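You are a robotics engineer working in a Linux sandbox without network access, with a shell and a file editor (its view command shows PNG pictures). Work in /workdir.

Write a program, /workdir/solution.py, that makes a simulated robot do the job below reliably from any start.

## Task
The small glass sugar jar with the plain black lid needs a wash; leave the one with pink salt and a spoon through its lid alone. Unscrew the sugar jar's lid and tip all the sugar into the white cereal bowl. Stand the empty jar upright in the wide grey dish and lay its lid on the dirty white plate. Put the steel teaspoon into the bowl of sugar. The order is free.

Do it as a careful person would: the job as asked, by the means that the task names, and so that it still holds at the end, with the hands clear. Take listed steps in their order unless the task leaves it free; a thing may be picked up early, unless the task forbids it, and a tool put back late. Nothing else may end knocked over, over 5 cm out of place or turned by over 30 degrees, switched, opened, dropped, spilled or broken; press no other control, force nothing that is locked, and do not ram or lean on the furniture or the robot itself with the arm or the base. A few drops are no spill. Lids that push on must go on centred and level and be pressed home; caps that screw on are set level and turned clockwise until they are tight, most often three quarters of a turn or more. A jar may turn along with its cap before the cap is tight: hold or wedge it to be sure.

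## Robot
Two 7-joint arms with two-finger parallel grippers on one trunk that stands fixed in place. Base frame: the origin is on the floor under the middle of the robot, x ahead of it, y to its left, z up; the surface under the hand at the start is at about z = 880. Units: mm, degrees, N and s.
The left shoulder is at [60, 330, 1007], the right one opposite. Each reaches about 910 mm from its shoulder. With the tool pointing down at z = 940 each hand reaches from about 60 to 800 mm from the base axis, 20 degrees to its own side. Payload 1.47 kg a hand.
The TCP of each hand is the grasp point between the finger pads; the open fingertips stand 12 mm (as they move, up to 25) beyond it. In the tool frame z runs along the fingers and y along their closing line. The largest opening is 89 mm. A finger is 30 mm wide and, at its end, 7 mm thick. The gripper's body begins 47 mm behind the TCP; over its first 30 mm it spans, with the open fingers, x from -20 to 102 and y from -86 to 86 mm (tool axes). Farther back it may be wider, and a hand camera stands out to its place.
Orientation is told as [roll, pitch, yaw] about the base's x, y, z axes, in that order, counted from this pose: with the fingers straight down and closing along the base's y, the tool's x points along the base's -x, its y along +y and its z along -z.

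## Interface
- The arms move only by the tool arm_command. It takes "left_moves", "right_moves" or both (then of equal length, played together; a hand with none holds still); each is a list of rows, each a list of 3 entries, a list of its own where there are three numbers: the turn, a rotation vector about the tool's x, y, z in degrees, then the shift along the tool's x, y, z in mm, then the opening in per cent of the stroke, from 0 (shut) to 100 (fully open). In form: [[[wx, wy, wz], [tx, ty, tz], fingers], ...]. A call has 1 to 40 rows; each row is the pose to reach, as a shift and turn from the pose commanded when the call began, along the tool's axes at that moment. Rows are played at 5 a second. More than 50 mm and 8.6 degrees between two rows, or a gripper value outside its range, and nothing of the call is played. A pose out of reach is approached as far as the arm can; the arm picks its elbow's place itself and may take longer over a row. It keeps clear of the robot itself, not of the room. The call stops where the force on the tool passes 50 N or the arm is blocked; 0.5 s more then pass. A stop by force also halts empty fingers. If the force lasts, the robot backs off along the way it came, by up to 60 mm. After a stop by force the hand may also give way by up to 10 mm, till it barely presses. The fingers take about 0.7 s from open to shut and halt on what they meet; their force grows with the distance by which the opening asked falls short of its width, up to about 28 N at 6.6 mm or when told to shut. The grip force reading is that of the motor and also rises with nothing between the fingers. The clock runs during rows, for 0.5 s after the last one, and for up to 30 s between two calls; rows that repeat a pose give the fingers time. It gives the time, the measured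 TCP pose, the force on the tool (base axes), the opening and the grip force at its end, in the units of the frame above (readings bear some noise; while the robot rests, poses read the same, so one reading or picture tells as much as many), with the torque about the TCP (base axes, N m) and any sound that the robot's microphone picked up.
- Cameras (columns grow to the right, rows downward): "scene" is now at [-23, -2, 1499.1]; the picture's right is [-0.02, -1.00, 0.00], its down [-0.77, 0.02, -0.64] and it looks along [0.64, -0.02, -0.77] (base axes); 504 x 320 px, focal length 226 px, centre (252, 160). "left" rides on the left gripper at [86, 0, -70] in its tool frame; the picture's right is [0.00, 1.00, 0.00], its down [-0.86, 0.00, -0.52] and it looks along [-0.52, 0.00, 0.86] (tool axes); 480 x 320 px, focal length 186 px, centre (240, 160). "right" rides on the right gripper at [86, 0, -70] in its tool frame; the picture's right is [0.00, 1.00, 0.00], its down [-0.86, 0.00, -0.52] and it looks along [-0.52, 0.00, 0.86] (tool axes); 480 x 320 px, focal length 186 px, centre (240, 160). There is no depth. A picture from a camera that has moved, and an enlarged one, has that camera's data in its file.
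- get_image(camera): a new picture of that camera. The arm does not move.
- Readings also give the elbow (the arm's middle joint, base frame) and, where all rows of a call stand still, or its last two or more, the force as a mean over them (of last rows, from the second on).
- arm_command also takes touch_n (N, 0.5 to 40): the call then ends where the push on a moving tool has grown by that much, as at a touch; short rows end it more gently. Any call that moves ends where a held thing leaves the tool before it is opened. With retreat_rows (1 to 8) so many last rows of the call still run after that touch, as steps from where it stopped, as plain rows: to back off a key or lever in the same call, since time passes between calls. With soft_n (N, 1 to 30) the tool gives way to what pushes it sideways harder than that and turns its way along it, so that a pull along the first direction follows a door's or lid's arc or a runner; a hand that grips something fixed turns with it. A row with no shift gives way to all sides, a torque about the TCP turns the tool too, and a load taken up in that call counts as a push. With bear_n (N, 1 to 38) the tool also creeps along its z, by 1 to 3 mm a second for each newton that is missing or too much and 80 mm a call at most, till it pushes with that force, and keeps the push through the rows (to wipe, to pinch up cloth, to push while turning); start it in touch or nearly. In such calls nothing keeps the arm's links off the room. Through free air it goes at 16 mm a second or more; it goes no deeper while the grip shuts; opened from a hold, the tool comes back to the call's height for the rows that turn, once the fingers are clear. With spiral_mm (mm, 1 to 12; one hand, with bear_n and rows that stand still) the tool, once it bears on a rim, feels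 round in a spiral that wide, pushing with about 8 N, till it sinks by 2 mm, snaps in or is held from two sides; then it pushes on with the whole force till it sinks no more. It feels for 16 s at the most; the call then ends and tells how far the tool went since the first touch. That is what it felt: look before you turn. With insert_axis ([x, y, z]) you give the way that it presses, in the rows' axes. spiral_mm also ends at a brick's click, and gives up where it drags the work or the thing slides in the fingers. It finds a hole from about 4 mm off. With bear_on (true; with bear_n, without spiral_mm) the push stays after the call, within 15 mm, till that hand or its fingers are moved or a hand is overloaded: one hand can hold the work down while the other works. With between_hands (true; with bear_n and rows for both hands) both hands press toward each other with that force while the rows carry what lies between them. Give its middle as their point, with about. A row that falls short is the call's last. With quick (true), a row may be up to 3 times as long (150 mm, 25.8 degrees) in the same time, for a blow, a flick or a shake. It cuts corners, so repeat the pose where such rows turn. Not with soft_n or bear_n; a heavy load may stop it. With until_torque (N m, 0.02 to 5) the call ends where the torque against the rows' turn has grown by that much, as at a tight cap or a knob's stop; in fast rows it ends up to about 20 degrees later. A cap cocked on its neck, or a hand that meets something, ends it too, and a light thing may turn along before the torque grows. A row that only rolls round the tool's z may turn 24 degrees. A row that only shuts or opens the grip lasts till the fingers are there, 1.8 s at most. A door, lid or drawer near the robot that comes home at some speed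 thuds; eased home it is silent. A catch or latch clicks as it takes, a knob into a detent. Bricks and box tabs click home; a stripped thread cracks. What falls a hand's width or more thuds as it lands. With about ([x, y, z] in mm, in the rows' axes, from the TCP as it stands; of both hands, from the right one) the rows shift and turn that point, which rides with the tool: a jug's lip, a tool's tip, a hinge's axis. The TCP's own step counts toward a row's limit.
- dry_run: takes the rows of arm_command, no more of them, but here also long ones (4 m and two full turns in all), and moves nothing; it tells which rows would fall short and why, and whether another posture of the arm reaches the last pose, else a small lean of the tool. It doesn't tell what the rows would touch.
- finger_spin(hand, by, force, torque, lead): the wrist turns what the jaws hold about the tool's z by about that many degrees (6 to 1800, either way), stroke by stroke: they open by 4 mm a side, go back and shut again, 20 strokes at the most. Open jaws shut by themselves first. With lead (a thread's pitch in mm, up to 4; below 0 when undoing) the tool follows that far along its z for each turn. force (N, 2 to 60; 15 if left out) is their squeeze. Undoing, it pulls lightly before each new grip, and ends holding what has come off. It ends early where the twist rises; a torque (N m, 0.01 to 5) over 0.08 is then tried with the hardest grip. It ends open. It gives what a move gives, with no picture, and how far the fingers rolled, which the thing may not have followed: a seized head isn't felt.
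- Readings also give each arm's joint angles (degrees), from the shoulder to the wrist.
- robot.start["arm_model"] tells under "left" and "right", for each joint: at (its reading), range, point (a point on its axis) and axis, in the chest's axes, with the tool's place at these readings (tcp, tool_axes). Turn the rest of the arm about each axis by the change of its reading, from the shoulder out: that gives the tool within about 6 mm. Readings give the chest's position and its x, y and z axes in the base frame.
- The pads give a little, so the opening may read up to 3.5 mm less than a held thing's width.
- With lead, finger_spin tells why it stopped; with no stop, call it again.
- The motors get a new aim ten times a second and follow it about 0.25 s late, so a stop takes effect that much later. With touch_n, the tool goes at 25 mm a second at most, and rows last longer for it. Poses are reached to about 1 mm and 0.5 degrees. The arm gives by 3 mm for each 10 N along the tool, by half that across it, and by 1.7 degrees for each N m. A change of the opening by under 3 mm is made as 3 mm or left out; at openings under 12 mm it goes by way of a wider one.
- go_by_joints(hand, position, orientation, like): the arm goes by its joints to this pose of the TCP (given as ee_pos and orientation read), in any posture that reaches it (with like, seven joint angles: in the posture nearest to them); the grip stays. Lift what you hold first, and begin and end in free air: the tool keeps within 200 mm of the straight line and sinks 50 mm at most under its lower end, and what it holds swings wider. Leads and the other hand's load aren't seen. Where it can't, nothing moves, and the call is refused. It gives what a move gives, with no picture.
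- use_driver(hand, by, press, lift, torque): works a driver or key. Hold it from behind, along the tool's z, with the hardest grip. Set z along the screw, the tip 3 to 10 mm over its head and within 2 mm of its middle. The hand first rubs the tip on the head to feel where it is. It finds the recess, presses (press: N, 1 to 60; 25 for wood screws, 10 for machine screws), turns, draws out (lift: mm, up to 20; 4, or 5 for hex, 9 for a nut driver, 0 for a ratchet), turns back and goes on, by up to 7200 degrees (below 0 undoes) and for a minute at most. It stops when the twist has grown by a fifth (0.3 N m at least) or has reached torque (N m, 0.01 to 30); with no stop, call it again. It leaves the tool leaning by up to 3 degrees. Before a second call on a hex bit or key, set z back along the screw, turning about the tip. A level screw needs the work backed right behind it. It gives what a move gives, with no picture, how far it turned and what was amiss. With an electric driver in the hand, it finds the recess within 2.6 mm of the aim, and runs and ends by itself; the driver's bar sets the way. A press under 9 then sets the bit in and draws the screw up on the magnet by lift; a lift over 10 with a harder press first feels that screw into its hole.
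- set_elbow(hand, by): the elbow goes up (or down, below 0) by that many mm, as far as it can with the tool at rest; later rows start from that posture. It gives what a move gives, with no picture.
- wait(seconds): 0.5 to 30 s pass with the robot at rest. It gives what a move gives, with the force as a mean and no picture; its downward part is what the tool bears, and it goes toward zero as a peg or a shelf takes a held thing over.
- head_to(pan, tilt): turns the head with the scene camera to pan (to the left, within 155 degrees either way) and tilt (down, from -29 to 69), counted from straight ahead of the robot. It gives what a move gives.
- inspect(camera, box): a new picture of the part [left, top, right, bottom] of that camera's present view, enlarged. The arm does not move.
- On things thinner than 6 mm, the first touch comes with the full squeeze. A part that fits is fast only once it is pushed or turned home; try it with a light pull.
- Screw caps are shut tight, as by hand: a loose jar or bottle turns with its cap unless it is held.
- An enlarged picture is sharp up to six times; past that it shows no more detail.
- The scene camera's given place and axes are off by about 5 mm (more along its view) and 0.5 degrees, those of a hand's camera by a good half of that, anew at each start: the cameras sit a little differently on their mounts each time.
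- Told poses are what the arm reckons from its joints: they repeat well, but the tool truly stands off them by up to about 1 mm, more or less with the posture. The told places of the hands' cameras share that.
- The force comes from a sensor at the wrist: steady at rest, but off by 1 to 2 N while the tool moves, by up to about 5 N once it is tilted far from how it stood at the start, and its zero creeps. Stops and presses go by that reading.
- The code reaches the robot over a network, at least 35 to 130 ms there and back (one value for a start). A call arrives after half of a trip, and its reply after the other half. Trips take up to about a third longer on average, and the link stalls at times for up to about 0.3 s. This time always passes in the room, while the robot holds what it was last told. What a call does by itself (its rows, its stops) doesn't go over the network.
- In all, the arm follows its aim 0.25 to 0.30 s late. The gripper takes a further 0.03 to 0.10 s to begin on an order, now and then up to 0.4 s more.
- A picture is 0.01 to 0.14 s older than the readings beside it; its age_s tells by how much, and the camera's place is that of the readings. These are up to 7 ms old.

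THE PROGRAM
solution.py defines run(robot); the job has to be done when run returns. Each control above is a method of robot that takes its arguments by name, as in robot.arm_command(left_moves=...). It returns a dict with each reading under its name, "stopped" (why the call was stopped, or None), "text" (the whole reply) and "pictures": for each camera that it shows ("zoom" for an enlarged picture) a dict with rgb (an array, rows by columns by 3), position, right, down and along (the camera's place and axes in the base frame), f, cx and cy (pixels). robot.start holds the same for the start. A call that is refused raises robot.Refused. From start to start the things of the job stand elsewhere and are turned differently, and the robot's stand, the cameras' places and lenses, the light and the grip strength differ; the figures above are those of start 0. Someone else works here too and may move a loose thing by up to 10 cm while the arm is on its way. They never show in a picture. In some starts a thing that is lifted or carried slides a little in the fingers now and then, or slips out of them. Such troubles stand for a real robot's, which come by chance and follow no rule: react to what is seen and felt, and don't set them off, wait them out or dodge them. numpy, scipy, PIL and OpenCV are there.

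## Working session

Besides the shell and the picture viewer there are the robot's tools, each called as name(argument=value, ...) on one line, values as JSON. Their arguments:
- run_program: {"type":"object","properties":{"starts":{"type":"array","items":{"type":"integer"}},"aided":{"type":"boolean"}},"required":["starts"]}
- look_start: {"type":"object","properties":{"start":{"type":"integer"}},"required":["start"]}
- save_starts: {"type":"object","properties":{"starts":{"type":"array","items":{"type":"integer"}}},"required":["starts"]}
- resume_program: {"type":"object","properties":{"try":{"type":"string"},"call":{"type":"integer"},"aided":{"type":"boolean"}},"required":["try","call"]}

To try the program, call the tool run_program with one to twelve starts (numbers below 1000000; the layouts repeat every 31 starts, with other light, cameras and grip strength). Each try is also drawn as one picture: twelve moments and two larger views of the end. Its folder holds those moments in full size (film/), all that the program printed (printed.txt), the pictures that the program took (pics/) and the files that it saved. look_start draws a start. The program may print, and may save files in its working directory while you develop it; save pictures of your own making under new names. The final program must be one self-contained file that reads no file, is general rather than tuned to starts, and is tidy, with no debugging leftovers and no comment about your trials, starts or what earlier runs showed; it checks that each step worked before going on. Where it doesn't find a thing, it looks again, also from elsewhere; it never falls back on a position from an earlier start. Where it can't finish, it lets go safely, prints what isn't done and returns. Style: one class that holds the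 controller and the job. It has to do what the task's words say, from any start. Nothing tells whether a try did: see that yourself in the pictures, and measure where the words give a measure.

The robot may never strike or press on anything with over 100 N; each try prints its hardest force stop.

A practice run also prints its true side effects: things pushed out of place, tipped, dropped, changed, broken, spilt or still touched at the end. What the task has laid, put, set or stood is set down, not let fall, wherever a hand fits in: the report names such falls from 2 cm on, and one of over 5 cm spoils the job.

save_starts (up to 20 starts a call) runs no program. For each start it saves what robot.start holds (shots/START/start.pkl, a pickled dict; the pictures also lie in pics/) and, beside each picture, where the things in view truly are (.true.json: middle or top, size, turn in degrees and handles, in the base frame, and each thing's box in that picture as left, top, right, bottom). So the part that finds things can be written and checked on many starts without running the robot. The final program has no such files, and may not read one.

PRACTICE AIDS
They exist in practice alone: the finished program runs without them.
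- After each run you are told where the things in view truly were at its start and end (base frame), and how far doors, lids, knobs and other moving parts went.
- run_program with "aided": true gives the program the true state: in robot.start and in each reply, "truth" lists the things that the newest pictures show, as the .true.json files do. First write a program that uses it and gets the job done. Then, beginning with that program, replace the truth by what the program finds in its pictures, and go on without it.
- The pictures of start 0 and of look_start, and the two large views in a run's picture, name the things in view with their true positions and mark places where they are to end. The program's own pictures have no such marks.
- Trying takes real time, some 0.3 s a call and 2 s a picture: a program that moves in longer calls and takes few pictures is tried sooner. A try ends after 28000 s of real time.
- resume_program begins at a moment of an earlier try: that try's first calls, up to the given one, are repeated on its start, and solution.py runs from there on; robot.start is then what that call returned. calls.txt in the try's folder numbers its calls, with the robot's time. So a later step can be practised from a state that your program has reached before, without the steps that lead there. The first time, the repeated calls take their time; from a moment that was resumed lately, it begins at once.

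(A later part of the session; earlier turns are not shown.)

```bash
cd /workdir && cat src/a_head.py src/b_model.py
```

```text
"""Empty the sugar jar into the cereal bowl, then put jar, lid and teaspoon in their places.

One hand holds the jar from the side while the other unscrews the lid from above. Every move is
first rehearsed on a model of the arms. Lengths are in mm and angles in degrees.
"""
from collections import Counter
from contextlib import suppress
from functools import partial
from types import SimpleNamespace

import cv2
import numpy as np
from scipy import ndimage
from scipy.spatial.transform import Rotation

HANDS = ("left", "right")
CAMERAS = ("scene", *HANDS)
OTHER = {"left": "right", "right": "left"}
SIDE = {"left": 1, "right": -1}
UP = np.array([0.0, 0.0, 1.0])
TOOL_DOWN = np.diag([-1.0, 1.0, -1.0])
COUNTER = 880.0
STROKE = 89.0

# Round things: radius of the floor, radius and height of the rim, height of the floor.
SHAPES = {
    "bowl": (40, 75, 68, 9),
    "dish": (50, 115, 45, 6),
    "plate": (60, 100, 20, 6),
    "jar": (0, 34, 111, 111),
    "lid": (0, 34, 20, 20),
}
# How round things look: the radius and height of their outlines, then by how much they are darker and
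# cooler than what is around them (too little, enough, not yet too much, too much).
LOOKS = {
    "bowl": ([(74, 68)], (-1.2, -0.8, 0.15, 0.5), (-0.02, 0.05, 0.3, 0.45)),
    "dish": ([(114, 46)], (-0.1, 0.15, 1.1, 1.6), (-0.02, 0.05, 0.3, 0.45)),
    "plate": ([(99, 20)], (-1.0, -0.7, 0.05, 0.3), (-0.02, 0.05, 0.3, 0.45)),
    "jar": ([(31.5, 108)], (0.4, 1.2, 8, 9), None),
    "lid": ([(31.5, 17)], (0.4, 1.2, 8, 9), None),
    "open jar": ([(33, 84), (33, 6)], None, None),
}
HEADINGS = np.arange(0.0, 360, 6)
CELL = 2.5
# The least score of a find: near where the thing was, and anywhere else.
FOUND, SURE = 0.42, 0.5
# Doubt about a place: after a close look, when the thing may have shifted, and when it has fallen.
CLOSE, MOVED, LOST = 7.0, 15.0, 80.0
CLUTTER_HEIGHT = 260.0

JAR_WIDTH, JAR_HEIGHT, LID_TOP = 66.0, 105.0, 111.0
LID_GRIP = 19.0
THREAD_PITCH = 3.0
SPOON_OPENING = 30.0

# Side grips on the jar (pitch of the hand, height over the foot). The low one leaves room for the
# other hand on the lid; the high one keeps the hand over the rims of bowl and dish.
LOW_GRIP, HIGH_GRIP = (10.0, 56.0), (18.0, 76.0)
CARRY_GRIPS = (HIGH_GRIP, (40.0, 76.0))
JAR_DEPTH = 4.0
LIFT = 22.0
# A jar that slides down in the fingers ends up hanging by its neck.
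SLIDE, NECK_GRIP, NECK_WIDTH = 28.0, 108.0, 57.0

# The robot as balls (x, y, z, radius). Those of a finger count y from its pad.
FINGER_BALLS = np.array([(9, 4, 12, 7), (-9, 4, 12, 7), (0, 9, -12, 15), (0, 22, -42, 16), (0, 30, -62, 15)], float)
HAND_BALLS = np.array([(3, 27, -72, 27), (3, -27, -72, 27), (0, 14, -110, 39), (0, -14, -110, 39), (0, 0, -150, 45),
                       (-44, 0, -97, 18), (-44, 0, -113, 18), (93, 0, -85, 23), (62, 0, -108, 17),
                       (0, 0, -195, 41), (0, 0, -240, 42), (0, 0, -270, 42)], float)
# Those of the forearm have their share of its length from the wrist, and their shift along the wrist's hinge.
FOREARM_BALLS = np.array([(0, -15, 50), (0, 62, 50), (0.2, 62, 46), (0.4, 25, 58),
                          (0.6, 0, 52), (0.8, 0, 54), (1, 0, 58)])
ARM_RADII = np.r_[FOREARM_BALLS[:, 2], 70, 62, 62, 62]
TRUNK_BALLS = np.array([(-70, 0, z, 85) for z in range(950, 1451, 100)] + [(-40, 0, 1500, 100)], float)
JOINT_LOW = np.array([-155, -45, -155, 38, -155, -77, -155], float)
JOINT_HIGH = np.array([155, 100, 155, 160, 155, 138, 155], float)
USUAL_JOINTS = (-60, -40, -110, 50, -130, -70, -130), (60, 80, 110, 140, 130, 110, 130)

# Costs of a plan: one that needs no bettering, and the worst that is still followed.
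GOOD, BEARABLE = 12.0, 45.0
# How often to look round and go on, to meet the same trouble, and to pour, before giving up.
ROUNDS, REPEATS, POURS = 20, 6, 3


def turn(vector):
    """Rotation matrices of rotation vectors."""
    return Rotation.from_rotvec(vector, degrees=True).as_matrix()


def turn_between(start, end):
    """Rotation vectors, in base axes, that take one orientation to the other."""
    step = end @ np.swapaxes(start, -1, -2)
    sine = (step[..., [2, 0, 1], [1, 2, 0]] - step[..., [1, 2, 0], [2, 0, 1]]) / 2
    size = np.linalg.norm(sine, axis=-1, keepdims=True) + 1e-12
    cosine = (np.trace(step, axis1=-2, axis2=-1)[..., None] - 1) / 2
    return sine / size * np.degrees(np.arctan2(size, cosine))


def along(length, direction=UP):
    """Vectors of the given lengths in a direction."""
    return np.asarray(length, float)[..., None] * direction


def level(heading):
    """Horizontal unit vectors."""
    angle = np.radians(heading)
    return np.stack([np.cos(angle), np.sin(angle), np.zeros_like(angle)], -1)


def bearing(vector):
    """Heading of vectors, seen from above."""
    return np.degrees(np.arctan2(vector[..., 1], vector[..., 0]))


def facing(heading, pitch, roll=0.0):
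    """Tool orientation with the fingers along a heading, pitched down, and the camera on top."""
    return (turn(along(heading)) @ turn(along(pitch - 90, np.array([0, 1, 0]))) @ TOOL_DOWN
            @ turn(along(180 + roll)))


def apart(one, other):
    """Horizontal distance."""
    return np.linalg.norm((one - other)[..., :2], axis=-1)


def square(span, cell=CELL):
    """A level grid of offsets that reaches so far to each side."""
    steps = np.arange(-(span // cell), span // cell + 1) * cell
    return np.dstack(np.meshgrid(steps, steps, 0.0, indexing="ij"))


def between(start, end, step, angle):
    """Poses that lead straight from one pose to another in steps no larger than given."""
    shift, spin = end[0] - start[0], turn_between(start[1], end[1])
    count = int(np.ceil(max(np.linalg.norm(shift, axis=-1).max() / step,
                            np.linalg.norm(spin, axis=-1).max() / angle, 1)))
    return [(start[0] + shift * k / count, turn(spin * k / count) @ start[1]) for k in range(1, count + 1)]


def cheapest(options):
    """The option with the least cost."""
    return min(options, key=lambda option: option.cost)


class Job:
    """Controls both arms and does the job. A step that goes wrong raises RuntimeError."""

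    def __init__(self, robot):
        self.robot = robot
        self.state = dict(robot.start)
        self.random = np.random.default_rng(0)
        self.arms = {hand: self.arm_model(hand) for hand in HANDS}
        self.aim = {hand: self.pose(hand) for hand in HANDS}
        self.opening = {hand: STROKE for hand in HANDS}
        self.held = {hand: None for hand in HANDS}
        self.ahead = robot.start["head pan, tilt"][0]
        self.middle = along(COUNTER) + 540 * level(self.ahead)
        self.at, self.doubt = {}, {}
        self.refused, self.fallen = [], set()
        self.spoon_heading = 0.0
        self.clutter = self.gaps = self.spots = self.came_from = None
        self.opened = self.poured = self.dipped = False
        self.pours = 0
        self.first_views = [self.view(picture, camera) for camera, picture in robot.start["pictures"].items()]

    # ------------------------------------------------------------------ model of the arms

    def arm_model(self, hand):
        """The joints of an arm in the base frame, as they stand at the model's zero."""
        model = self.state["arm_model"][hand]
        axes, chest = np.array(self.state["chest axes"]).T, np.array(self.state["chest position"])
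        spin = np.array(model["axis"]) @ axes.T
        spin /= np.linalg.norm(spin, axis=1, keepdims=True)
        return SimpleNamespace(zero=np.array(model["at"]), range=np.array(model["range"]), axes=spin,
                               points=np.array(model["point"]) @ axes.T + chest,
                               cross=np.array([np.cross(np.eye(3), axis) for axis in spin]),
                               tcp=axes @ model["tcp"] + chest, tool=axes @ np.array(model["tool_axes"]).T)

    def forward(self, hand, joints):
        """TCP, tool axes, joint points and joint axes for each row of joint angles."""
        arm = self.arms[hand]
        angles = np.radians(np.atleast_2d(joints) - arm.zero)[..., None, None]
        spin, shift = np.tile(np.eye(3), (len(angles), 1, 1)), 0.0
        points, axes = np.empty((2, len(angles), 7, 3))
        for j, cross in enumerate(arm.cross):
            points[:, j], axes[:, j] = spin @ arm.points[j] + shift, spin @ arm.axes[j]
            spin = spin @ (np.eye(3) + np.sin(angles[:, j]) * cross + (1 - np.cos(angles[:, j])) * (cross @ cross))
            shift = points[:, j] - spin @ arm.points[j]
        return spin @ arm.tcp + shift, spin @ arm.tool, points, axes

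    def inverse(self, hand, joints, pose, steps):
        """Go toward a pose with the least joint motion, as the arm does in its rows."""
        limits = self.arms[hand].range
        for _ in range(steps):
            tcp, tool, points, axes = self.forward(hand, joints)
            error = np.c_[pose[0] - tcp, 250 * np.radians(turn_between(tool, pose[1]))]
            jacobian = np.concatenate([np.cross(axes, tcp[:, None] - points), 250 * axes], 2)
            normal = jacobian.transpose(0, 2, 1) @ jacobian + 150 * np.eye(6)
            change = np.degrees(jacobian @ np.linalg.solve(normal, error[..., None]))[..., 0]
            change /= np.maximum(1, np.abs(change).max(1, keepdims=True) / 25)
            joints = np.clip(joints + change, limits[:, 0] + 3, limits[:, 1] - 3)
        return joints

    def balls(self, hand, joints, opening, load=None):
        """Centres and radii of the balls that stand for arm, hand, fingers and load, in that order."""
        tcp, tool, points, axes = self.forward(hand, joints)
        finger = FINGER_BALLS + (0, opening / 2, 0, 0)
        local = np.vstack([HAND_BALLS, finger, finger * (1, -1, 1, 1)] + ([load.balls] if load else []))
        shoulder, upper, elbow, wrist = (points[:, j] for j in (0, 2, 3, 5))
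        forearm = axes[:, 4] * np.sum(axes[:, 4] * (wrist - elbow), 1, keepdims=True)
        arm = [wrist - share * forearm + SIDE[hand] * aside * axes[:, 5] for share, aside, _ in FOREARM_BALLS] + [elbow]
        arm += [shoulder + share * (upper - shoulder) for share in (0.9, 0.6, 0.3)]
        centres = np.concatenate([np.stack(arm, 1), tcp[:, None] + local[:, :3] @ tool.transpose(0, 2, 1)], 1)
        return centres, np.r_[ARM_RADII, local[:, 3]]

    def crowding(self, hand, joints, opening, load=None, touch=(), partner=None, margin=10):
        """Cost of postures: for joints near their limits and for coming near things or the robot.

        touch names what the fingers are meant to come near. partner is the posture that the other
        arm will have, if not its present one.
        """
        centres, radii = self.balls(hand, joints, opening, load)
        index = np.arange(len(radii))
        in_arm, in_fingers = index < len(ARM_RADII), index >= len(ARM_RADII) + len(HAND_BALLS)
        margin = np.maximum(margin, 18 * in_arm)
        height = centres[..., 2] - COUNTER

        def squeeze(gap, name=None):
            depth = np.maximum(0, 1 - (gap - radii) / margin)
            return 20 * np.sum(depth ** 2 * ~(in_fingers & (name in touch)), 1)

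        cost = np.sum((np.maximum(0, np.maximum(JOINT_LOW - joints, joints - JOINT_HIGH)) / 3) ** 2, -1)
        cost = cost + squeeze(height, "counter")
        for name, place in self.at.items():
            if name in SHAPES and not (load and name == load.name):
                floor, rim, top, bottom = SHAPES[name]
                out, over = apart(centres, place), centres[..., 2] - place[2]
                share = np.clip((out - floor) / (rim - floor), 0, 1)
                wall = (over - bottom - (top - bottom) * share) * np.cos(np.arctan2(top - bottom, rim - floor))
                edge = np.hypot(out - rim, np.maximum(0, over - top))
                cost += squeeze(np.where((out < rim) & (over < top + rim - out), np.minimum(wall, edge), edge), name)
        room = self.room(centres)
        cost += np.minimum(0.3 * squeeze(room), 0.5 * BEARABLE)
        cost += 2 * np.clip(1 - (room - radii)[:, ~in_fingers].min(1) / 50, 0, 1) ** 2

        other = OTHER[hand]
        others, sizes = self.balls(other, self.joints(other) if partner is None else partner, STROKE)
        bases = [(*self.arms[side].points[0] - along(drop), 72) for side in HANDS for drop in (0, 100)]
        body = np.vstack([np.c_[others[0], sizes], TRUNK_BALLS, bases])
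        gaps = np.sqrt(np.maximum(0, np.sum(centres ** 2, -1)[..., None] - 2 * centres @ body[:, :3].T
                                  + np.sum(body[:, :3] ** 2, -1))) - body[:, 3]
        gaps[:, len(ARM_RADII) - 3:len(ARM_RADII), -len(bases):] = np.inf
        gaps[:, ~in_arm, :len(ARM_RADII)] -= 30
        gaps[:, ~in_arm, len(ARM_RADII):len(sizes)] += 25
        return cost + squeeze(gaps.min(2) - 25)

    def plan(self, hand, script, ranges, touch=(), opening=STROKE, near=None, load=None, partner=None):
        """Search for the values of a script, and the posture, with which the arm best follows it.

        script(*values) gives key poses and a cost of its own. The arm comes from the posture near.
        With a load, the way there is planned too: low over the counter, so that little can happen
        if the load slips. The plan has a cost, the values, the posture at each key pose, and the
        functions way() and poses(), which give the poses for things as they then stand.
        """
        near = self.joints(hand) if near is None else near
        origin = [part[0] for part in self.forward(hand, near)[:2]]

        def course(*values):
            if load is None:
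                poses, cost = script(*values)
                return [], poses, cost
            poses, cost = script(*values[:-2])
            rise, bend = values[-2:]
            return self.way(origin, poses[0], rise, bend), poses, cost + (rise / 50) ** 2 + (bend / 100) ** 2

        low, high = np.array(ranges + ([(0, 140), (-160, 160)] if load else []), float).T
        count, best = 900, None
        values = self.random.uniform(low, high, (count, len(low)))
        if load:
            joints = near + self.random.normal(size=(count, 7)) * self.random.uniform(0, 50, (count, 1))
        else:
            joints = self.random.uniform(*USUAL_JOINTS, (count, 7))
            joints[:, 0] -= SIDE[hand] * self.toward(hand, script(*values.T)[0][0][0])
            joints[:60] = near
        for spread in (0.5, 0.25, 0.1, 0):
            way, poses, cost = course(*values.T)
            path = way + poses
            joints = self.inverse(hand, joints, path[0], 16 if best is None else 6)
            cost = cost + np.sum(((joints - near) / (40 if load else 100)) ** 2, 1)
            cost += np.sum((joints[:, ::2] / 150) ** 2, 1)
            cost += GOOD * np.exp(-(joints[:, 1] / 4) ** 2)  # With the upper arm upright, the posture is ambiguous.
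            keys, worst = [], 0.0
            for index, (last, key) in enumerate(zip(path[:1] + path, path)):
                for pose in between(last, key, 40, 22):
                    before, joints = joints, self.inverse(hand, joints, pose, 2)
                    tcp, tool = self.forward(hand, joints)[:2]
                    miss = np.linalg.norm(np.c_[tcp - pose[0], 4 * turn_between(tool, pose[1])], axis=1)
                    jerk = np.maximum(0, np.abs(joints - before).max(1) - 28)
                    rising, arrived = load and index < 2, index > len(way)
                    crowd = 0 if rising else self.crowding(hand, joints, opening, load, touch * arrived, partner)
                    worst = np.maximum(worst, crowd + np.maximum(0, miss - 2) ** 2 + (jerk / 3) ** 2)
                keys.append(joints)
            cost += worst
            for other_hand, posture in self.refused:
                cost += 2 * BEARABLE * (other_hand == hand) * (np.abs(keys - posture).max(2).min(0) < 12)
            order = np.argsort(cost)[:20]
            if best is None or cost[order[0]] < best.cost:
                best = SimpleNamespace(hand=hand, cost=cost[order[0]], values=values[order[0]], first=keys[0][order[0]],
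                                       keys=[key[order[0]] for key in keys[len(way):]])
            parents = np.repeat(order, 10)
            joints = keys[0][parents] + spread * 60 * self.random.normal(size=(len(parents), 7))
            values = values[parents] + spread * (high - low) / 4 * self.random.normal(size=(len(parents), len(low)))
            values = np.clip(values, low, high)
        best.way, best.poses = (lambda: course(*best.values)[0]), (lambda: course(*best.values)[1])
        return best

    @staticmethod
    def way(start, end, rise, bend):
        """Poses on the way from start to end: it first rises by so many mm, then bends aside by so many.

        The top of the rise comes twice, so that the lagging arm does not cut that corner.
        """
        begin = start[0] + along(rise)
        finish = end[0] + along(np.maximum(0, begin[..., 2] - end[0][..., 2]))
        aside = level(bearing(finish - begin) + 90)
        middle = (begin + finish) / 2 + along(bend * np.minimum(1, apart(begin, finish) / 200), aside)
        halfway = turn(turn_between(start[1], end[1]) / 2) @ start[1]
        return [tuple(start), (begin, start[1]), (begin, start[1]), (middle, halfway), (finish, end[1])]

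    def route(self, hand, goal):
        """Postures that lead to the goal through free air: over all clutter, except near the route's two ends."""
        start, shares = self.joints(hand), np.linspace(0, 1, 7)[1:, None]
        feet, radii = self.balls(hand, np.array([start, goal]), STROKE)

        def cost(vias):
            ends = np.concatenate([np.tile(start, (len(vias), 1, 1)), vias, np.tile(goal, (len(vias), 1, 1))], 1)
            legs = np.diff(ends, axis=1)
            joints = (ends[:, :-1, None] + shares * legs[:, :, None]).reshape(-1, 7)
            centres = self.balls(hand, joints, STROKE)[0]
            ramps = np.min([foot[:, 2] + 0.7 * (apart(centres, foot) - 60) for foot in feet], 0)
            dip = np.max(np.minimum(ramps, COUNTER + CLUTTER_HEIGHT + radii) - centres[..., 2], 1, initial=0)
            each = self.crowding(hand, joints, self.opening[hand], margin=30) + (dip / 8) ** 2
            return each.reshape(len(vias), -1).mean(1) + np.sum(legs ** 2, (1, 2)) / 4000

        vias = start + np.array([[1 / 3], [2 / 3]]) * (goal - start)
        if self.held[hand] or cost(vias[None])[0] < 0.5 + np.sum((goal - start) ** 2) / 12000:
            return [goal]
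        for spread in (35, 30, 25, 20, 15, 12, 10, 8, 6, 4):
            trials = vias + spread * (self.random.normal(size=(120, 1, 7)) + 0.6 * self.random.normal(size=(120, 2, 7)))
            trials = np.concatenate([vias[None], np.clip(trials, JOINT_LOW, JOINT_HIGH)])
            vias = trials[np.argmin(cost(trials))]
        return [*vias, goal]
```

```bash
cd /workdir && cat src/c_move.py; cut -c1-260 runs/031_start140/log.txt | head -50; ls runs/031_start140 runs/031_start140/film; sed -n 20,70p runs/031_start140/calls.txt | cut -c1-200
```

```text
    # ------------------------------------------------------------------ moving

    def note(self, reply):
        """Keep the readings of a reply."""
        self.state.update(reply)
        return reply

    def pose(self, hand):
        """The measured TCP and tool axes."""
        tool = Rotation.from_euler("xyz", self.state[f"{hand}_orientation"], degrees=True).as_matrix() @ TOOL_DOWN
        return np.array(self.state[f"{hand}_ee_pos"]), tool

    def joints(self, hand):
        return np.array(self.state[f"{hand}_joint angles"])

    def force(self, hand):
        return np.array(self.state[f"{hand}_ft_force"])

    def upper_first(self):
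        """The hands in the order in which they can leave without getting in each other's way."""
        return sorted(HANDS, key=lambda hand: -self.pose(hand)[0][2])

    def off_posture(self, hand, goal):
        """How far the arm's parts are from where they would be in a posture."""
        centres = self.balls(hand, np.array([self.joints(hand), goal]), STROKE)[0]
        return np.linalg.norm(centres[0] - centres[1], axis=1).max()

    def travel(self, hand, goal):
        """Go to a posture by the joints, in steps short enough to keep to the route. Says if it got there."""
        for _ in range(3):
            if self.off_posture(hand, goal) < 20 or all(self.swing(hand, via) for via in self.route(hand, goal)):
                return True
        return False

    def swing(self, hand, goal):
        """Go straight through joint space; one step that the robot refuses may be left out. Says if it got there."""
        start, skipped = self.joints(hand), False
        count = int(np.abs(goal - start).max() // (15 if self.held[hand] else 45)) + 1
        for joints in np.linspace(start, goal, count + 1)[1:]:
            tcp, tool = (part[0] for part in self.forward(hand, joints)[:2])
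            angles = Rotation.from_matrix(tool @ TOOL_DOWN).as_euler("xyz", degrees=True)
            try:
                reply = self.note(self.robot.go_by_joints(hand=hand, position=tcp.tolist(), orientation=angles.tolist(),
                                                          like=joints.tolist()))
            except self.robot.Refused:
                if skipped:
                    return False
                skipped = True
                continue
            self.settle(hand, (tcp, tool), reply)
            if reply["stopped"]:
                raise RuntimeError(f"the {hand} arm was stopped: {reply['stopped']}")
            if self.off_posture(hand, joints) > 50:
                return False
        return self.off_posture(hand, goal) <= 50

    def settle(self, hand, target, reply):
        """Keep track of the commanded pose, from which rows count, and of what the hand holds."""
        tcp, tool = self.pose(hand)
        short = np.linalg.norm(tcp - target[0]) > 8 or np.linalg.norm(turn_between(tool, target[1])) > 4
        self.aim[hand] = (tcp, tool) if reply["stopped"] or short else target
        if self.held[hand] and self.state[f"{hand}_width"] < self.held[hand].width - 5:
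            self.lose_hold(hand)
        return short

    def lose_hold(self, hand):
        """The fingers have closed further than they should: take note of what became of their load."""
        held, width = self.held[hand], self.note(self.robot.wait(seconds=1))[f"{hand}_width"]
        if held.name == "jar" and width > NECK_WIDTH - 5:
            self.held[hand] = self.jar_load((held.grip[0], NECK_GRIP), NECK_WIDTH)
            raise RuntimeError(f"the jar slid down in the {hand} hand")
        self.held[hand] = None
        self.fallen.add(held.name)
        self.at[held.name], self.doubt[held.name] = np.r_[self.pose(hand)[0][:2], COUNTER], LOST
        raise RuntimeError(f"the {held.name} slipped out of the {hand} hand")

    def rows(self, hand, poses):
        """Poses in the base frame as the argument of arm_command or dry_run."""
        (origin, axes), last, rows = self.aim[hand], 0.0, []
        for tcp, tool in poses:
            spin = turn_between(axes, tool) @ axes
            last = spin if np.linalg.norm(spin - last) < 180 else spin * (1 - 360 / np.linalg.norm(spin))
            rows.append([last.tolist(), ((tcp - origin) @ axes).tolist(), 100 * self.opening[hand] / STROKE])
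        return {f"{hand}_moves": rows}

    def in_reach(self, hand, poses):
        """Ask the robot whether it could follow these poses."""
        path = [pose for last, key in zip([self.aim[hand]] + poses, poses) for pose in between(last, key, 150, 45)]
        return not any("fall short" in key for key in self.robot.dry_run(**self.rows(hand, path[:40])))

    def move(self, hand, *poses, step=20, angle=7, touch=None):
        """Go straight from pose to pose. With touch (N) the move may end early: says if it did."""
        path = [pose for last, key in zip((self.aim[hand],) + poses, poses) for pose in between(last, key, step, angle)]
        options = {"touch_n": touch} if touch else {}
        for first in range(0, len(path), 40):
            part = path[first:first + 40]
            reply = self.note(self.robot.arm_command(**self.rows(hand, part), **options))
            short = self.settle(hand, part[-1], reply)
            if reply["stopped"] and touch:
                return True
            if reply["stopped"] or short:
                self.refused.append((hand, self.joints(hand)))
                raise RuntimeError(f"the {hand} hand fell short: {reply['stopped'] or 'out of reach'}")
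        return False

    def shift(self, hand, offset, **options):
        """Move without turning."""
        return self.move(hand, (self.aim[hand][0] + offset, self.aim[hand][1]), **options)

    def fingers(self, hand, opening):
        """Drive the fingers to an opening and give the width at which they halt."""
        self.opening[hand] = opening
        self.settle(hand, self.aim[hand], self.note(self.robot.arm_command(**self.rows(hand, [self.aim[hand]]))))
        return self.state[f"{hand}_width"]

    def grip(self, hand, name, least, most):
        """Shut the fingers on a thing, which must then be between least and most wide. Gives its width."""
        width = self.fingers(hand, 0.0)
        if not least < width < most:
            raise RuntimeError(f"the {hand} hand missed the {name}")
        return width

    def release(self, hand, opening=STROKE):
        """Open the fingers and let go of what they hold."""
        self.held[hand] = None
        self.fingers(hand, opening)

    def park(self, hand):
        """Take a hand high up and out of the way on its own side, with its camera turned to the work."""
        if not self.travel(hand, np.array([-68 - 0.6 * SIDE[hand] * self.ahead, -15, 0, 92, 66, 128, -95])):
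            raise RuntimeError(f"the {hand} arm could not get out of the way")

    def overhead_posture(self, hand, aside):
        """The hand high over the work and looking down, so many degrees toward its own side."""
        return np.array([-SIDE[hand] * self.toward(hand, self.middle) - aside, -35, 0, 108, 0, 57, 0])
      route left 3 [45, 45, 45] worst 24 at 0/36 0.0
    8.9 release left [363.2, 411.2, 1339.8] F [0.1, 0.2, -0.2] T [0.02, 0.0, -0.01] w 88.9 0.1 
      route right 3 [54, 53, 38] worst 24 at 0/36 8.9
    17.3 release right [327.0, -495.8, 1339.8] F [0.2, 0.0, -0.4] T [0.03, 0.0, -0.04] w 88.9 0.0 
      route left 3 [31, 31, 31] worst 24 at 0/36 18.6
      route left 3 [31, 31, 31] worst 24 at 0/36 23.8
      route right 3 [31, 31, 31] worst 24 at 0/36 28.7
      route right 3 [31, 31, 31] worst 24 at 0/36 33.6
      find 0 bowl survey [321.0, 258.6, 880.0]  score 0.74 shown 4.70 off 439.7 1.1s
      find 1 dish survey [351.8, -449.3, 880.0]  score 0.74 shown 4.75 off 361.3 1.6s
      find 2 plate survey [602.9, 302.7, 880.0]  score 0.82 shown 4.73 off 441.4 1.4s
      find 3 jar survey [545.8, 62.8, 880.0]  score 0.85 shown 4.56 off 195.6 0.8s
      plan plan_side right cost 9.7 [60.3, 73.2] [35, 16, -4, 127, 140, 50, -156] 0.4s
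      plan plan_twist left cost 3.9 [-45.0, 89.8, 0.6] [14, 16, 18, 88, -5, 77, 47] 0.7s
      plan plan_lid left cost 0.9 [10.8, 1.4, 0.4, 0.0, -8.0] [-2, 16, 5, 107, -2, 55, 15] 1.5s
      plan plan_side right cost 6.2 [54.1, 76.7] [62, 17, -30, 129, 151, 50, -156] 0.4s
      route right 1 [141] worst 0 at 0/12 38.5
!! swing failed right [-79.7, 25.1, 54.6, 61.7, -115.4, -87.8, 82.9] [61.9, -11.8, -29.6, 137.8, 139.4, 31.3, -153.7] 
      route right 3 [88, 77, 95] worst 13 at 0/36 53.1
!! stopped 58.6 stopped (right hand): the force on the tool passed its limit at 50 N (the readings are from after the stop); the commanded pose is now the measured one
!! key 58.6 stops so far 1, the hardest at 50 N
Trouble: the right arm was stopped: stopped (right hand): the force on the tool passed its limit at 50 N (the readings are from after the stop); the commanded pose is now the measured one.
      route right 1 [157] worst 1 at 2/12 58.6
!! stopped 59.8 stopped (right hand): the force on the tool passed its limit at 71 N (the readings are from after the stop); the commanded pose is now the measured one
!! key 59.8 stops so far 2, the hardest at 71 N
Trouble: the right arm was stopped: stopped (right hand): the force on the tool passed its limit at 71 N (the readings are from after the stop); the commanded pose is now the measured one.
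      route right 1 [143] worst 0 at 2/12 59.8
!! stopped 61.0 stopped (right hand): the force on the tool passed its limit at 54 N (the readings are from after the stop); the commanded pose is now the measured one
!! key 61.0 stops so far 3, the hardest at 71 N
Trouble: the right arm was stopped: stopped (right hand): the force on the tool passed its limit at 54 N (the readings are from after the stop); the commanded pose is now the measured one.
      route right 1 [131] worst 0 at 2/12 61.0
!! stopped 62.2 stopped (right hand): the force on the tool passed its limit at 50 N (the readings are from after the stop); the commanded pose is now the measured one
!! key 62.2 stops so far 4, the hardest at 71 N
Trouble: the right arm was stopped: stopped (right hand): the force on the tool passed its limit at 50 N (the readings are from after the stop); the commanded pose is now the measured one.
      route right 1 [125] worst 0 at 2/12 62.2
    68.0 release right [326.8, -496.1, 1339.4] F [0.3, -0.1, -0.3] T [0.02, 0.0, -0.01] w 88.9 0.0 
    68.8 release left [363.4, 410.8, 1339.7] F [0.4, 0.3, -0.1] T [0.02, 0.02, -0.07] w 88.9 0.0 
      find 4 bowl survey [321.1, 259.4, 880.0]  score 1.18 shown 2.93 off 0.8 0.1s
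      find 5 dish survey [350.9, -454.1, 880.0]  score 1.19 shown 2.76 off 4.8 0.1s
      find 6 plate survey [604.2, 300.0, 880.0]  score 1.25 shown 2.75 off 3.0 0.1s
      find 7 jar survey [545.6, 62.0, 880.0]  score 1.22 shown 3.00 off 0.8 0.0s
      plan plan_side right cost 7.8 [53.9, 44.1] [-81, -35, 112, 131, 155, 60, -136] 0.3s
      plan plan_twist left cost 3.8 [-45.7, 91.1, 0.0] [28, 15, 1, 88, 0, 77, 37] 0.6s
      plan plan_lid left cost 0.9 [57.1, -1.1, 0.4, 10.2, 27.6] [17, 18, -16, 104, 7, 59, 55] 1.5s
      plan plan_side right cost 5.6 [53.3, 51.1] [-80, -35, 111, 131, 156, 59, -136] 0.4s
      route right 1 [78] worst 0 at 0/12 69.9
    77.6 approach right [512.4, 18.1, 1046.6] F [0.4, -0.3, -0.2] T [0.01, -0.01, -0.01] w 88.9 0.1 
      find 8 jar unscrew/hold_jar/approach [547.4, 58.1, 880.0]  score 1.27 shown 2.19 off 4.3 0.0s
      use jar/r:6 [53.3, 51.1] [-80, -35, 111, 131, 156, 59, -136]
    79.2 close_in right [523.7, 30.0, 1009.9] F [-0.1, 0.0, -0.4] T [0.01, -0.01, -0.09] w 88.9 0.0 
runs/031_start140:
calls.txt
film
film.png
log.txt
looks.pkl
pics
printed.txt
solution.py

runs/031_start140/film:
00_0s.png
01_19s.png
02_43s.png
03_64s.png
04_78s.png
05_101s.png
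06_130s.png
07_157s.png
08_177s.png
09_205s.png
10_251s.png
11_278s.png
20 22.4 s go_by_joints
21 23.8 s go_by_joints
22 23.8 s get_image
23 25.9 s go_by_joints
24 27.3 s go_by_joints
25 28.7 s go_by_joints
26 30.7 s go_by_joints
27 32.2 s go_by_joints
28 33.6 s go_by_joints
29 33.7 s get_image
30 35.6 s go_by_joints
31 37.1 s go_by_joints
32 38.5 s go_by_joints
33 43.5 s get_image
34 53.1 s go_by_joints
35 55.6 s go_by_joints
36 57.3 s go_by_joints
37 58.6 s go_by_joints
38 59.8 s go_by_joints
39 61.0 s go_by_joints
40 62.2 s go_by_joints
41 63.8 s go_by_joints
42 65.6 s go_by_joints
43 67.2 s go_by_joints
44 68.0 s arm_command
45 68.8 s arm_command
46 69.9 s head_to
47 70.0 s get_image
48 70.1 s inspect
49 70.2 s get_image
50 70.3 s get_image
51 75.2 s go_by_joints
52 76.7 s go_by_joints
53 76.8 s dry_run
54 77.6 s arm_command
55 77.7 s get_image
56 77.8 s get_image
57 77.9 s get_image
58 79.2 s arm_command
59 79.2 s get_image
60 80.5 s arm_command
61 80.5 s get_image
62 81.8 s arm_command
63 81.9 s get_image
64 82.7 s arm_command
65 84.5 s arm_command
66 87.2 s go_by_joints
67 88.5 s go_by_joints
68 90.2 s go_by_joints
69 91.8 s go_by_joints
70 91.8 s dry_run
```

```bash
cd /workdir && cat src/e_job.py | head -260
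```

```text
    # ------------------------------------------------------------------ plans

    def toward(self, hand, place):
        """Heading from a shoulder to a place."""
        return bearing(place - self.arms[hand].points[0])

    def jar_load(self, grip, width=JAR_WIDTH):
        """The jar as it lies in the hand, with room for it to slide down: its axis and its balls, in tool axes."""
        axis = facing(0.0, grip[0])[2]
        foot = along(JAR_DEPTH) - grip[1] * axis
        edge = foot + (9 - SLIDE) * axis + 25 * level(np.arange(0, 360, 45)) @ facing(0.0, grip[0])
        balls = np.r_[np.c_[foot + along([12, 46, 80], axis), [36] * 3], np.c_[edge, [10] * 8]]
        return SimpleNamespace(name="jar", grip=grip, axis=axis, foot=foot, width=width, balls=balls)

    def lid_load(self, width):
        """The lid as it lies in the hand."""
        balls = np.c_[24 * level(np.arange(0, 360, 60)) + along(10), [12] * 6]
        return SimpleNamespace(name="lid", width=width, balls=balls)

    def plan_side(self, hand, grip, foot, placing=False, favour=None, near=None):
        """Plan to take the jar from the side at foot(), or to stand it there."""
        def script(heading, back):
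            tool = facing(heading, grip[0])
            tcp = foot() + along(grip[1]) - JAR_DEPTH * tool[..., 2]
            above = tcp + along(2 * LIFT if placing else LIFT)
            poses = [(tcp - along(back, level(heading)) + along(110), tool), (tcp, tool), (above, tool)]
            cost = ((back - 60) / 40) ** 2 + (0 if favour is None else ((heading - favour) / 60) ** 4)
            return poses[::-1] if placing else poses, cost

        ahead = self.toward(hand, foot())
        ranges = [(ahead - 85, ahead + 85), (10, 80)]
        if placing:
            return self.plan(hand, script, ranges, ("jar", "counter", "dish"), near=near, load=self.jar_load(grip))
        return self.plan(hand, script, ranges, ("jar",), near=near)

    def plan_twist(self, hand, hold):
        """Plan the strokes on the lid, with the camera turned away from the holding hand."""
        def script(first, span, back):
            last, top = np.minimum(first + span, 50), self.at["jar"] + along(LID_TOP + 0 * first)
            begin, end = facing(hold.values[0] + first, 90), facing(hold.values[0] + last, 90)
            above = top + along(100) - along(back, level(self.toward(hand, self.at["jar"])))
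            poses = [(above, begin), (top + along(35), begin), (top, begin), (top, end), (top + along(40), end)]
            return poses, ((100 - last + first) / 18) ** 2 + (back / 30) ** 2

        return self.plan(hand, script, [(-50, 0), (50, 110), (0, 70)], touch=("jar",), partner=hold.keys[1])

    def plan_lid(self, hand, placing=False, **scene):
        """Plan to take the loose lid from above, or to lay it on the plate."""
        def script(heading, lean, short):
            tool = facing(heading, 90 - lean)
            tcp = place() - along(short, level(ahead))
            poses = [(tcp + along(100) - along(30, level(ahead)), tool), (tcp + along(LIFT), tool), (tcp, tool)]
            return [poses[1], poses[2], poses[1], poses[0]] if placing else poses, (lean / 5) ** 2 + (short / 8) ** 2

        def place():
            if placing:
                return self.at["plate"] + along(SHAPES["plate"][3] + LID_GRIP)
            return self.at["lid"] + along(LID_GRIP + 2)

        ahead = self.toward(hand, place())
        return self.plan(hand, script, [(ahead - 150, ahead + 150), (-14, 14), (0, 20 * placing)],
                         ("counter", "plate", "lid"), load=self.lid_load(JAR_WIDTH) if placing else None, **scene)

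    def plan_pour(self, hand, **scene):
        """Plan to roll the jar over the bowl till it stands on its head."""
        load = self.jar_load(HIGH_GRIP)
        mouth = along(JAR_DEPTH) + (JAR_HEIGHT - HIGH_GRIP[1]) * load.axis

        def script(heading, way, last_pitch, drift, lift):
            poses = []
            for roll, height in ((0, 210), (45, 198), (90, 152), (112, 142), (134, 146), (156, 152), (178, 152)):
                pitch = HIGH_GRIP[0] + (last_pitch - HIGH_GRIP[0]) * max(0, roll / 90 - 1)
                tool = facing(heading + drift * roll / 180, pitch, np.where(way < 0, -roll, roll))
                place = self.at["bowl"] + along(height + lift * roll / 180) - 28 * (tool @ load.axis) * (1, 1, 0)
                poses.append((place - tool @ mouth, tool))
            return poses, ((last_pitch + 4) / 5) ** 2 + (drift / 25) ** 2 + (lift / 15) ** 2

        ahead = self.toward(hand, self.at["bowl"])
        return self.plan(hand, script, [(ahead - 85, ahead + 85), (-1, 1), (-8, 12), (-40, 40), (0, 30)],
                         opening=JAR_WIDTH, load=load, **scene)

    def plan_pinch(self, hand, flip):
        """Plan to pinch the spoon's handle, the camera over its head (flip 0) or its end (180)."""
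        def script(lean, sway, behind):
            heading = self.spoon_heading + flip
            tool = turn(along(sway, level(heading))) @ facing(heading, 90 - lean)
            tip = self.at["spoon"] - along(behind, level(self.spoon_heading))
            rise = 1 + 16 * np.abs(tool[..., 2, 0]) + 10 * np.abs(tool[..., 2, 1])
            tcp = tip + along(rise) - 25 * tool[..., 2]
            poses = [(tcp - 40 * tool[..., 2] + along(50), tool), (tcp, tool), (tcp + along(LIFT), tool)]
            return poses, (lean / 10) ** 2 + (sway / 4) ** 2 + ((behind - 12) / 8) ** 2

        return self.plan(hand, script, [(-40, 40), (-16, 16), (-6, 42)], opening=SPOON_OPENING, touch=("counter",))

    def spoon_load(self, pinch):
        """The spoon as it lies in the hand: its axes, its head and its balls, in tool axes."""
        tcp, tool = pinch.poses()[1]
        points = (self.at["spoon"] + along(5) + along(np.linspace(50, -60, 5), level(self.spoon_heading)) - tcp) @ tool
        return SimpleNamespace(name="spoon", axes=tool.T @ turn(along(self.spoon_heading)), head=points[0],
                               width=6.0, balls=np.c_[points, [25] * 5])

    def plan_dip(self, hand, load, **scene):
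        """Plan to lower the spoon, head first, till it lies in the sugar and leans on the rim."""
        def script(heading, slope):
            tool = turn(along(heading)) @ turn(along(slope, np.array([0, 1, 0]))) @ load.axes.T
            tcp = self.at["bowl"] + along(SHAPES["bowl"][3] + 12) + 10 * level(heading) - tool @ load.head
            poses = [(tcp + along(90), tool), (tcp, tool), (tcp - 50 * tool[..., 2] + along(60), tool)]
            return poses, ((slope - 38) / 5) ** 2

        return self.plan(hand, script, [(-180, 180), (35, 50)], ("counter", "bowl"), SPOON_OPENING, load=load, **scene)

    def plan_unscrewing(self, foot):
        """The best way to share holding and twisting between the hands, were the jar at foot."""
        options, kept = [], self.at["jar"]
        self.at["jar"] = foot
        for holder in sorted(HANDS, key=lambda hand: -apart(self.at["plate"], self.arms[hand].points[0])):
            turner = OTHER[holder]
            hold = self.plan_side(holder, LOW_GRIP, lambda: self.at["jar"], favour=self.toward(turner, foot))
            twist = self.plan_twist(turner, hold)
            lay = self.plan_lid(turner, placing=True, near=twist.keys[-1], partner=hold.keys[1])
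            options.append(SimpleNamespace(hold=hold, cost=max(hold.cost, twist.cost, lay.cost)))
            if options[-1].cost < GOOD:
                break
        self.at["jar"] = kept
        return cheapest(options)

    def plan_carry(self, goal, grips):
        """The best hand and grip to carry the jar to goal()."""
        options = []
        for grip in grips:
            for hand in HANDS:
                take = self.plan_side(hand, grip, lambda: self.at["jar"])
                put = self.plan_side(hand, grip, goal, placing=True, near=take.keys[-1])
                options.append(SimpleNamespace(hand=hand, grip=grip, cost=max(take.cost, put.cost)))
            if cheapest(options).cost < GOOD:
                break
        return cheapest(options)

    def free_spots(self):
        """Bare places between the things on the counter, those handiest for both arms first."""
        spots = self.spots
        gaps = [apart(spots, place) - SHAPES[name][1] for name, place in self.at.items()
                if name in SHAPES and name != "jar"]
        gap = np.min(gaps + [self.room(spots + along(10))], 0)
        reach = np.array([apart(spots, self.arms[hand].points[0]) for hand in HANDS])
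        cost = np.sum(((reach - 530) / 70) ** 2, 0) + (np.maximum(0, 140 - gap) / 25) ** 2
        chosen = []
        for spot in spots[np.argsort(cost)][gap[np.argsort(cost)] > 60]:
            if len(chosen) < 5 and all(apart(spot, other) > 55 for other in chosen):
                chosen.append(spot)
        return chosen

    # ------------------------------------------------------------------ handling

    def approach(self, name, planner):
        """Go to a plan's first pose and look again; plan anew if the thing is no longer there."""
        for _ in range(6):
            plan = planner()
            if plan.cost > BEARABLE:
                raise RuntimeError(f"the {plan.hand} hand has no safe way to the {name or 'jar'}")
            if not (self.travel(plan.hand, plan.first) and self.in_reach(plan.hand, plan.way() + plan.poses())):
                self.refused.append((plan.hand, plan.keys[-1]))
                continue
            self.move(plan.hand, *(plan.way()[1:] or plan.poses()[:1]), step=25)
            cameras = [plan.hand] if name == "spoon" else CAMERAS  # From afar, the spoon shows too faintly.
            if name is None or not self.has_moved(name, cameras):
                return plan
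        raise RuntimeError(f"the {plan.hand} hand did not get to the {name or 'jar'}")

    def close_in(self, name, plan, index, short=0.0):
        """Go to a plan's key pose, or so far short over it, in stages, keeping an eye on the thing."""
        for _ in range(6):
            tcp, tool = plan.poses()[index]
            stages = between(self.aim[plan.hand], (tcp + along(short), tool), 45, 30)
            self.move(plan.hand, stages[0])
            if self.has_moved(name, [plan.hand], refine=False):
                raise RuntimeError(f"the {name} was moved")
            if len(stages) == 1:
                break
        return plan.poses()

    def alone(self, plan):
        """Get the other arm out of a plan's way."""
        self.park(OTHER[plan.hand])
        return plan

    def hold_jar(self, hand, grip, **wishes):
        """Close a hand round the standing jar."""
        plan = self.approach("jar", lambda: self.plan_side(hand, grip, lambda: self.at["jar"], **wishes))
        self.move(hand, self.close_in("jar", plan, 1)[1])
        self.grip(hand, "jar", JAR_WIDTH - 6, JAR_WIDTH + 5)
        self.centre_jar(hand)
        return plan

    def centre_jar(self, hand):
        """The jar stands midway between the fingers that are shut on it."""
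        tcp, tool = self.pose(hand)
        self.at["jar"][:2] += ((tcp - self.at["jar"]) @ tool[:, 1]) * tool[:2, 1]

    def lift_jar(self, hand, grip):
        """Take the standing jar and raise it a little."""
        plan = self.hold_jar(hand, grip)
        above = plan.poses()[2]
        self.held[hand], self.came_from = self.jar_load(grip), self.at.pop("jar")
        self.move(hand, above)

    def set_down(self, hand, above, down):
        """Lower what a hand holds from one pose to about the other, till it touches, and let go of it."""
        self.move(hand, above)
        if not self.move(hand, (down[0] - along(12), down[1]), step=4, touch=3.5):
            raise RuntimeError(f"the {self.held[hand].name} found nothing to rest on")
        self.fallen.discard(self.held[hand].name)
        self.release(hand)

    def stand_jar(self, hand, name, foot):
        """Stand the held jar at foot(), which lies on the named thing or, with None, on the counter."""
        grip = self.held[hand].grip
        plan = self.approach(name, lambda: self.plan_side(hand, grip, foot, placing=True))
        if self.poured and self.grains_in_jar(hand) > 0.25:
            print("Some sugar is still in the jar.")
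            self.poured = self.pours >= POURS
        above, down, away = plan.poses()
        self.set_down(hand, above, down)
        self.at["jar"], self.doubt["jar"] = foot().copy(), MOVED
        self.move(hand, away)
        self.has_moved("jar", [hand])

    def dish_floor(self):
        return self.at["dish"] + along(SHAPES["dish"][3])

    def carry_jar(self, carry, name, foot):
        """Pick the jar up and stand it elsewhere."""
        self.park(OTHER[carry.hand])
        self.lift_jar(carry.hand, carry.grip)
        self.stand_jar(carry.hand, name, foot)

    def bring_jar_near(self):
        """Give a plan for unscrewing, first moving the jar if both hands cannot work on it where it is."""
        best = self.plan_unscrewing(self.at["jar"])
        if best.cost < 1.5 * GOOD:
            return best
        move = None
        for spot in self.free_spots():
            there = self.plan_unscrewing(spot)
            if there.cost < best.cost - 5:
                carry = self.plan_carry(spot.copy, CARRY_GRIPS)
                if carry.cost < min(best.cost, BEARABLE):
                    best, move = there, (carry, None, spot.copy)
            if best.cost < GOOD:
                break
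        if move:
            self.carry_jar(*move)
        return best

    # ------------------------------------------------------------------ steps of the job

    def unscrew(self):
        """Hold the jar, turn the lid stroke by stroke till it comes off, and lay it on the plate."""
        shared = self.bring_jar_near()
```

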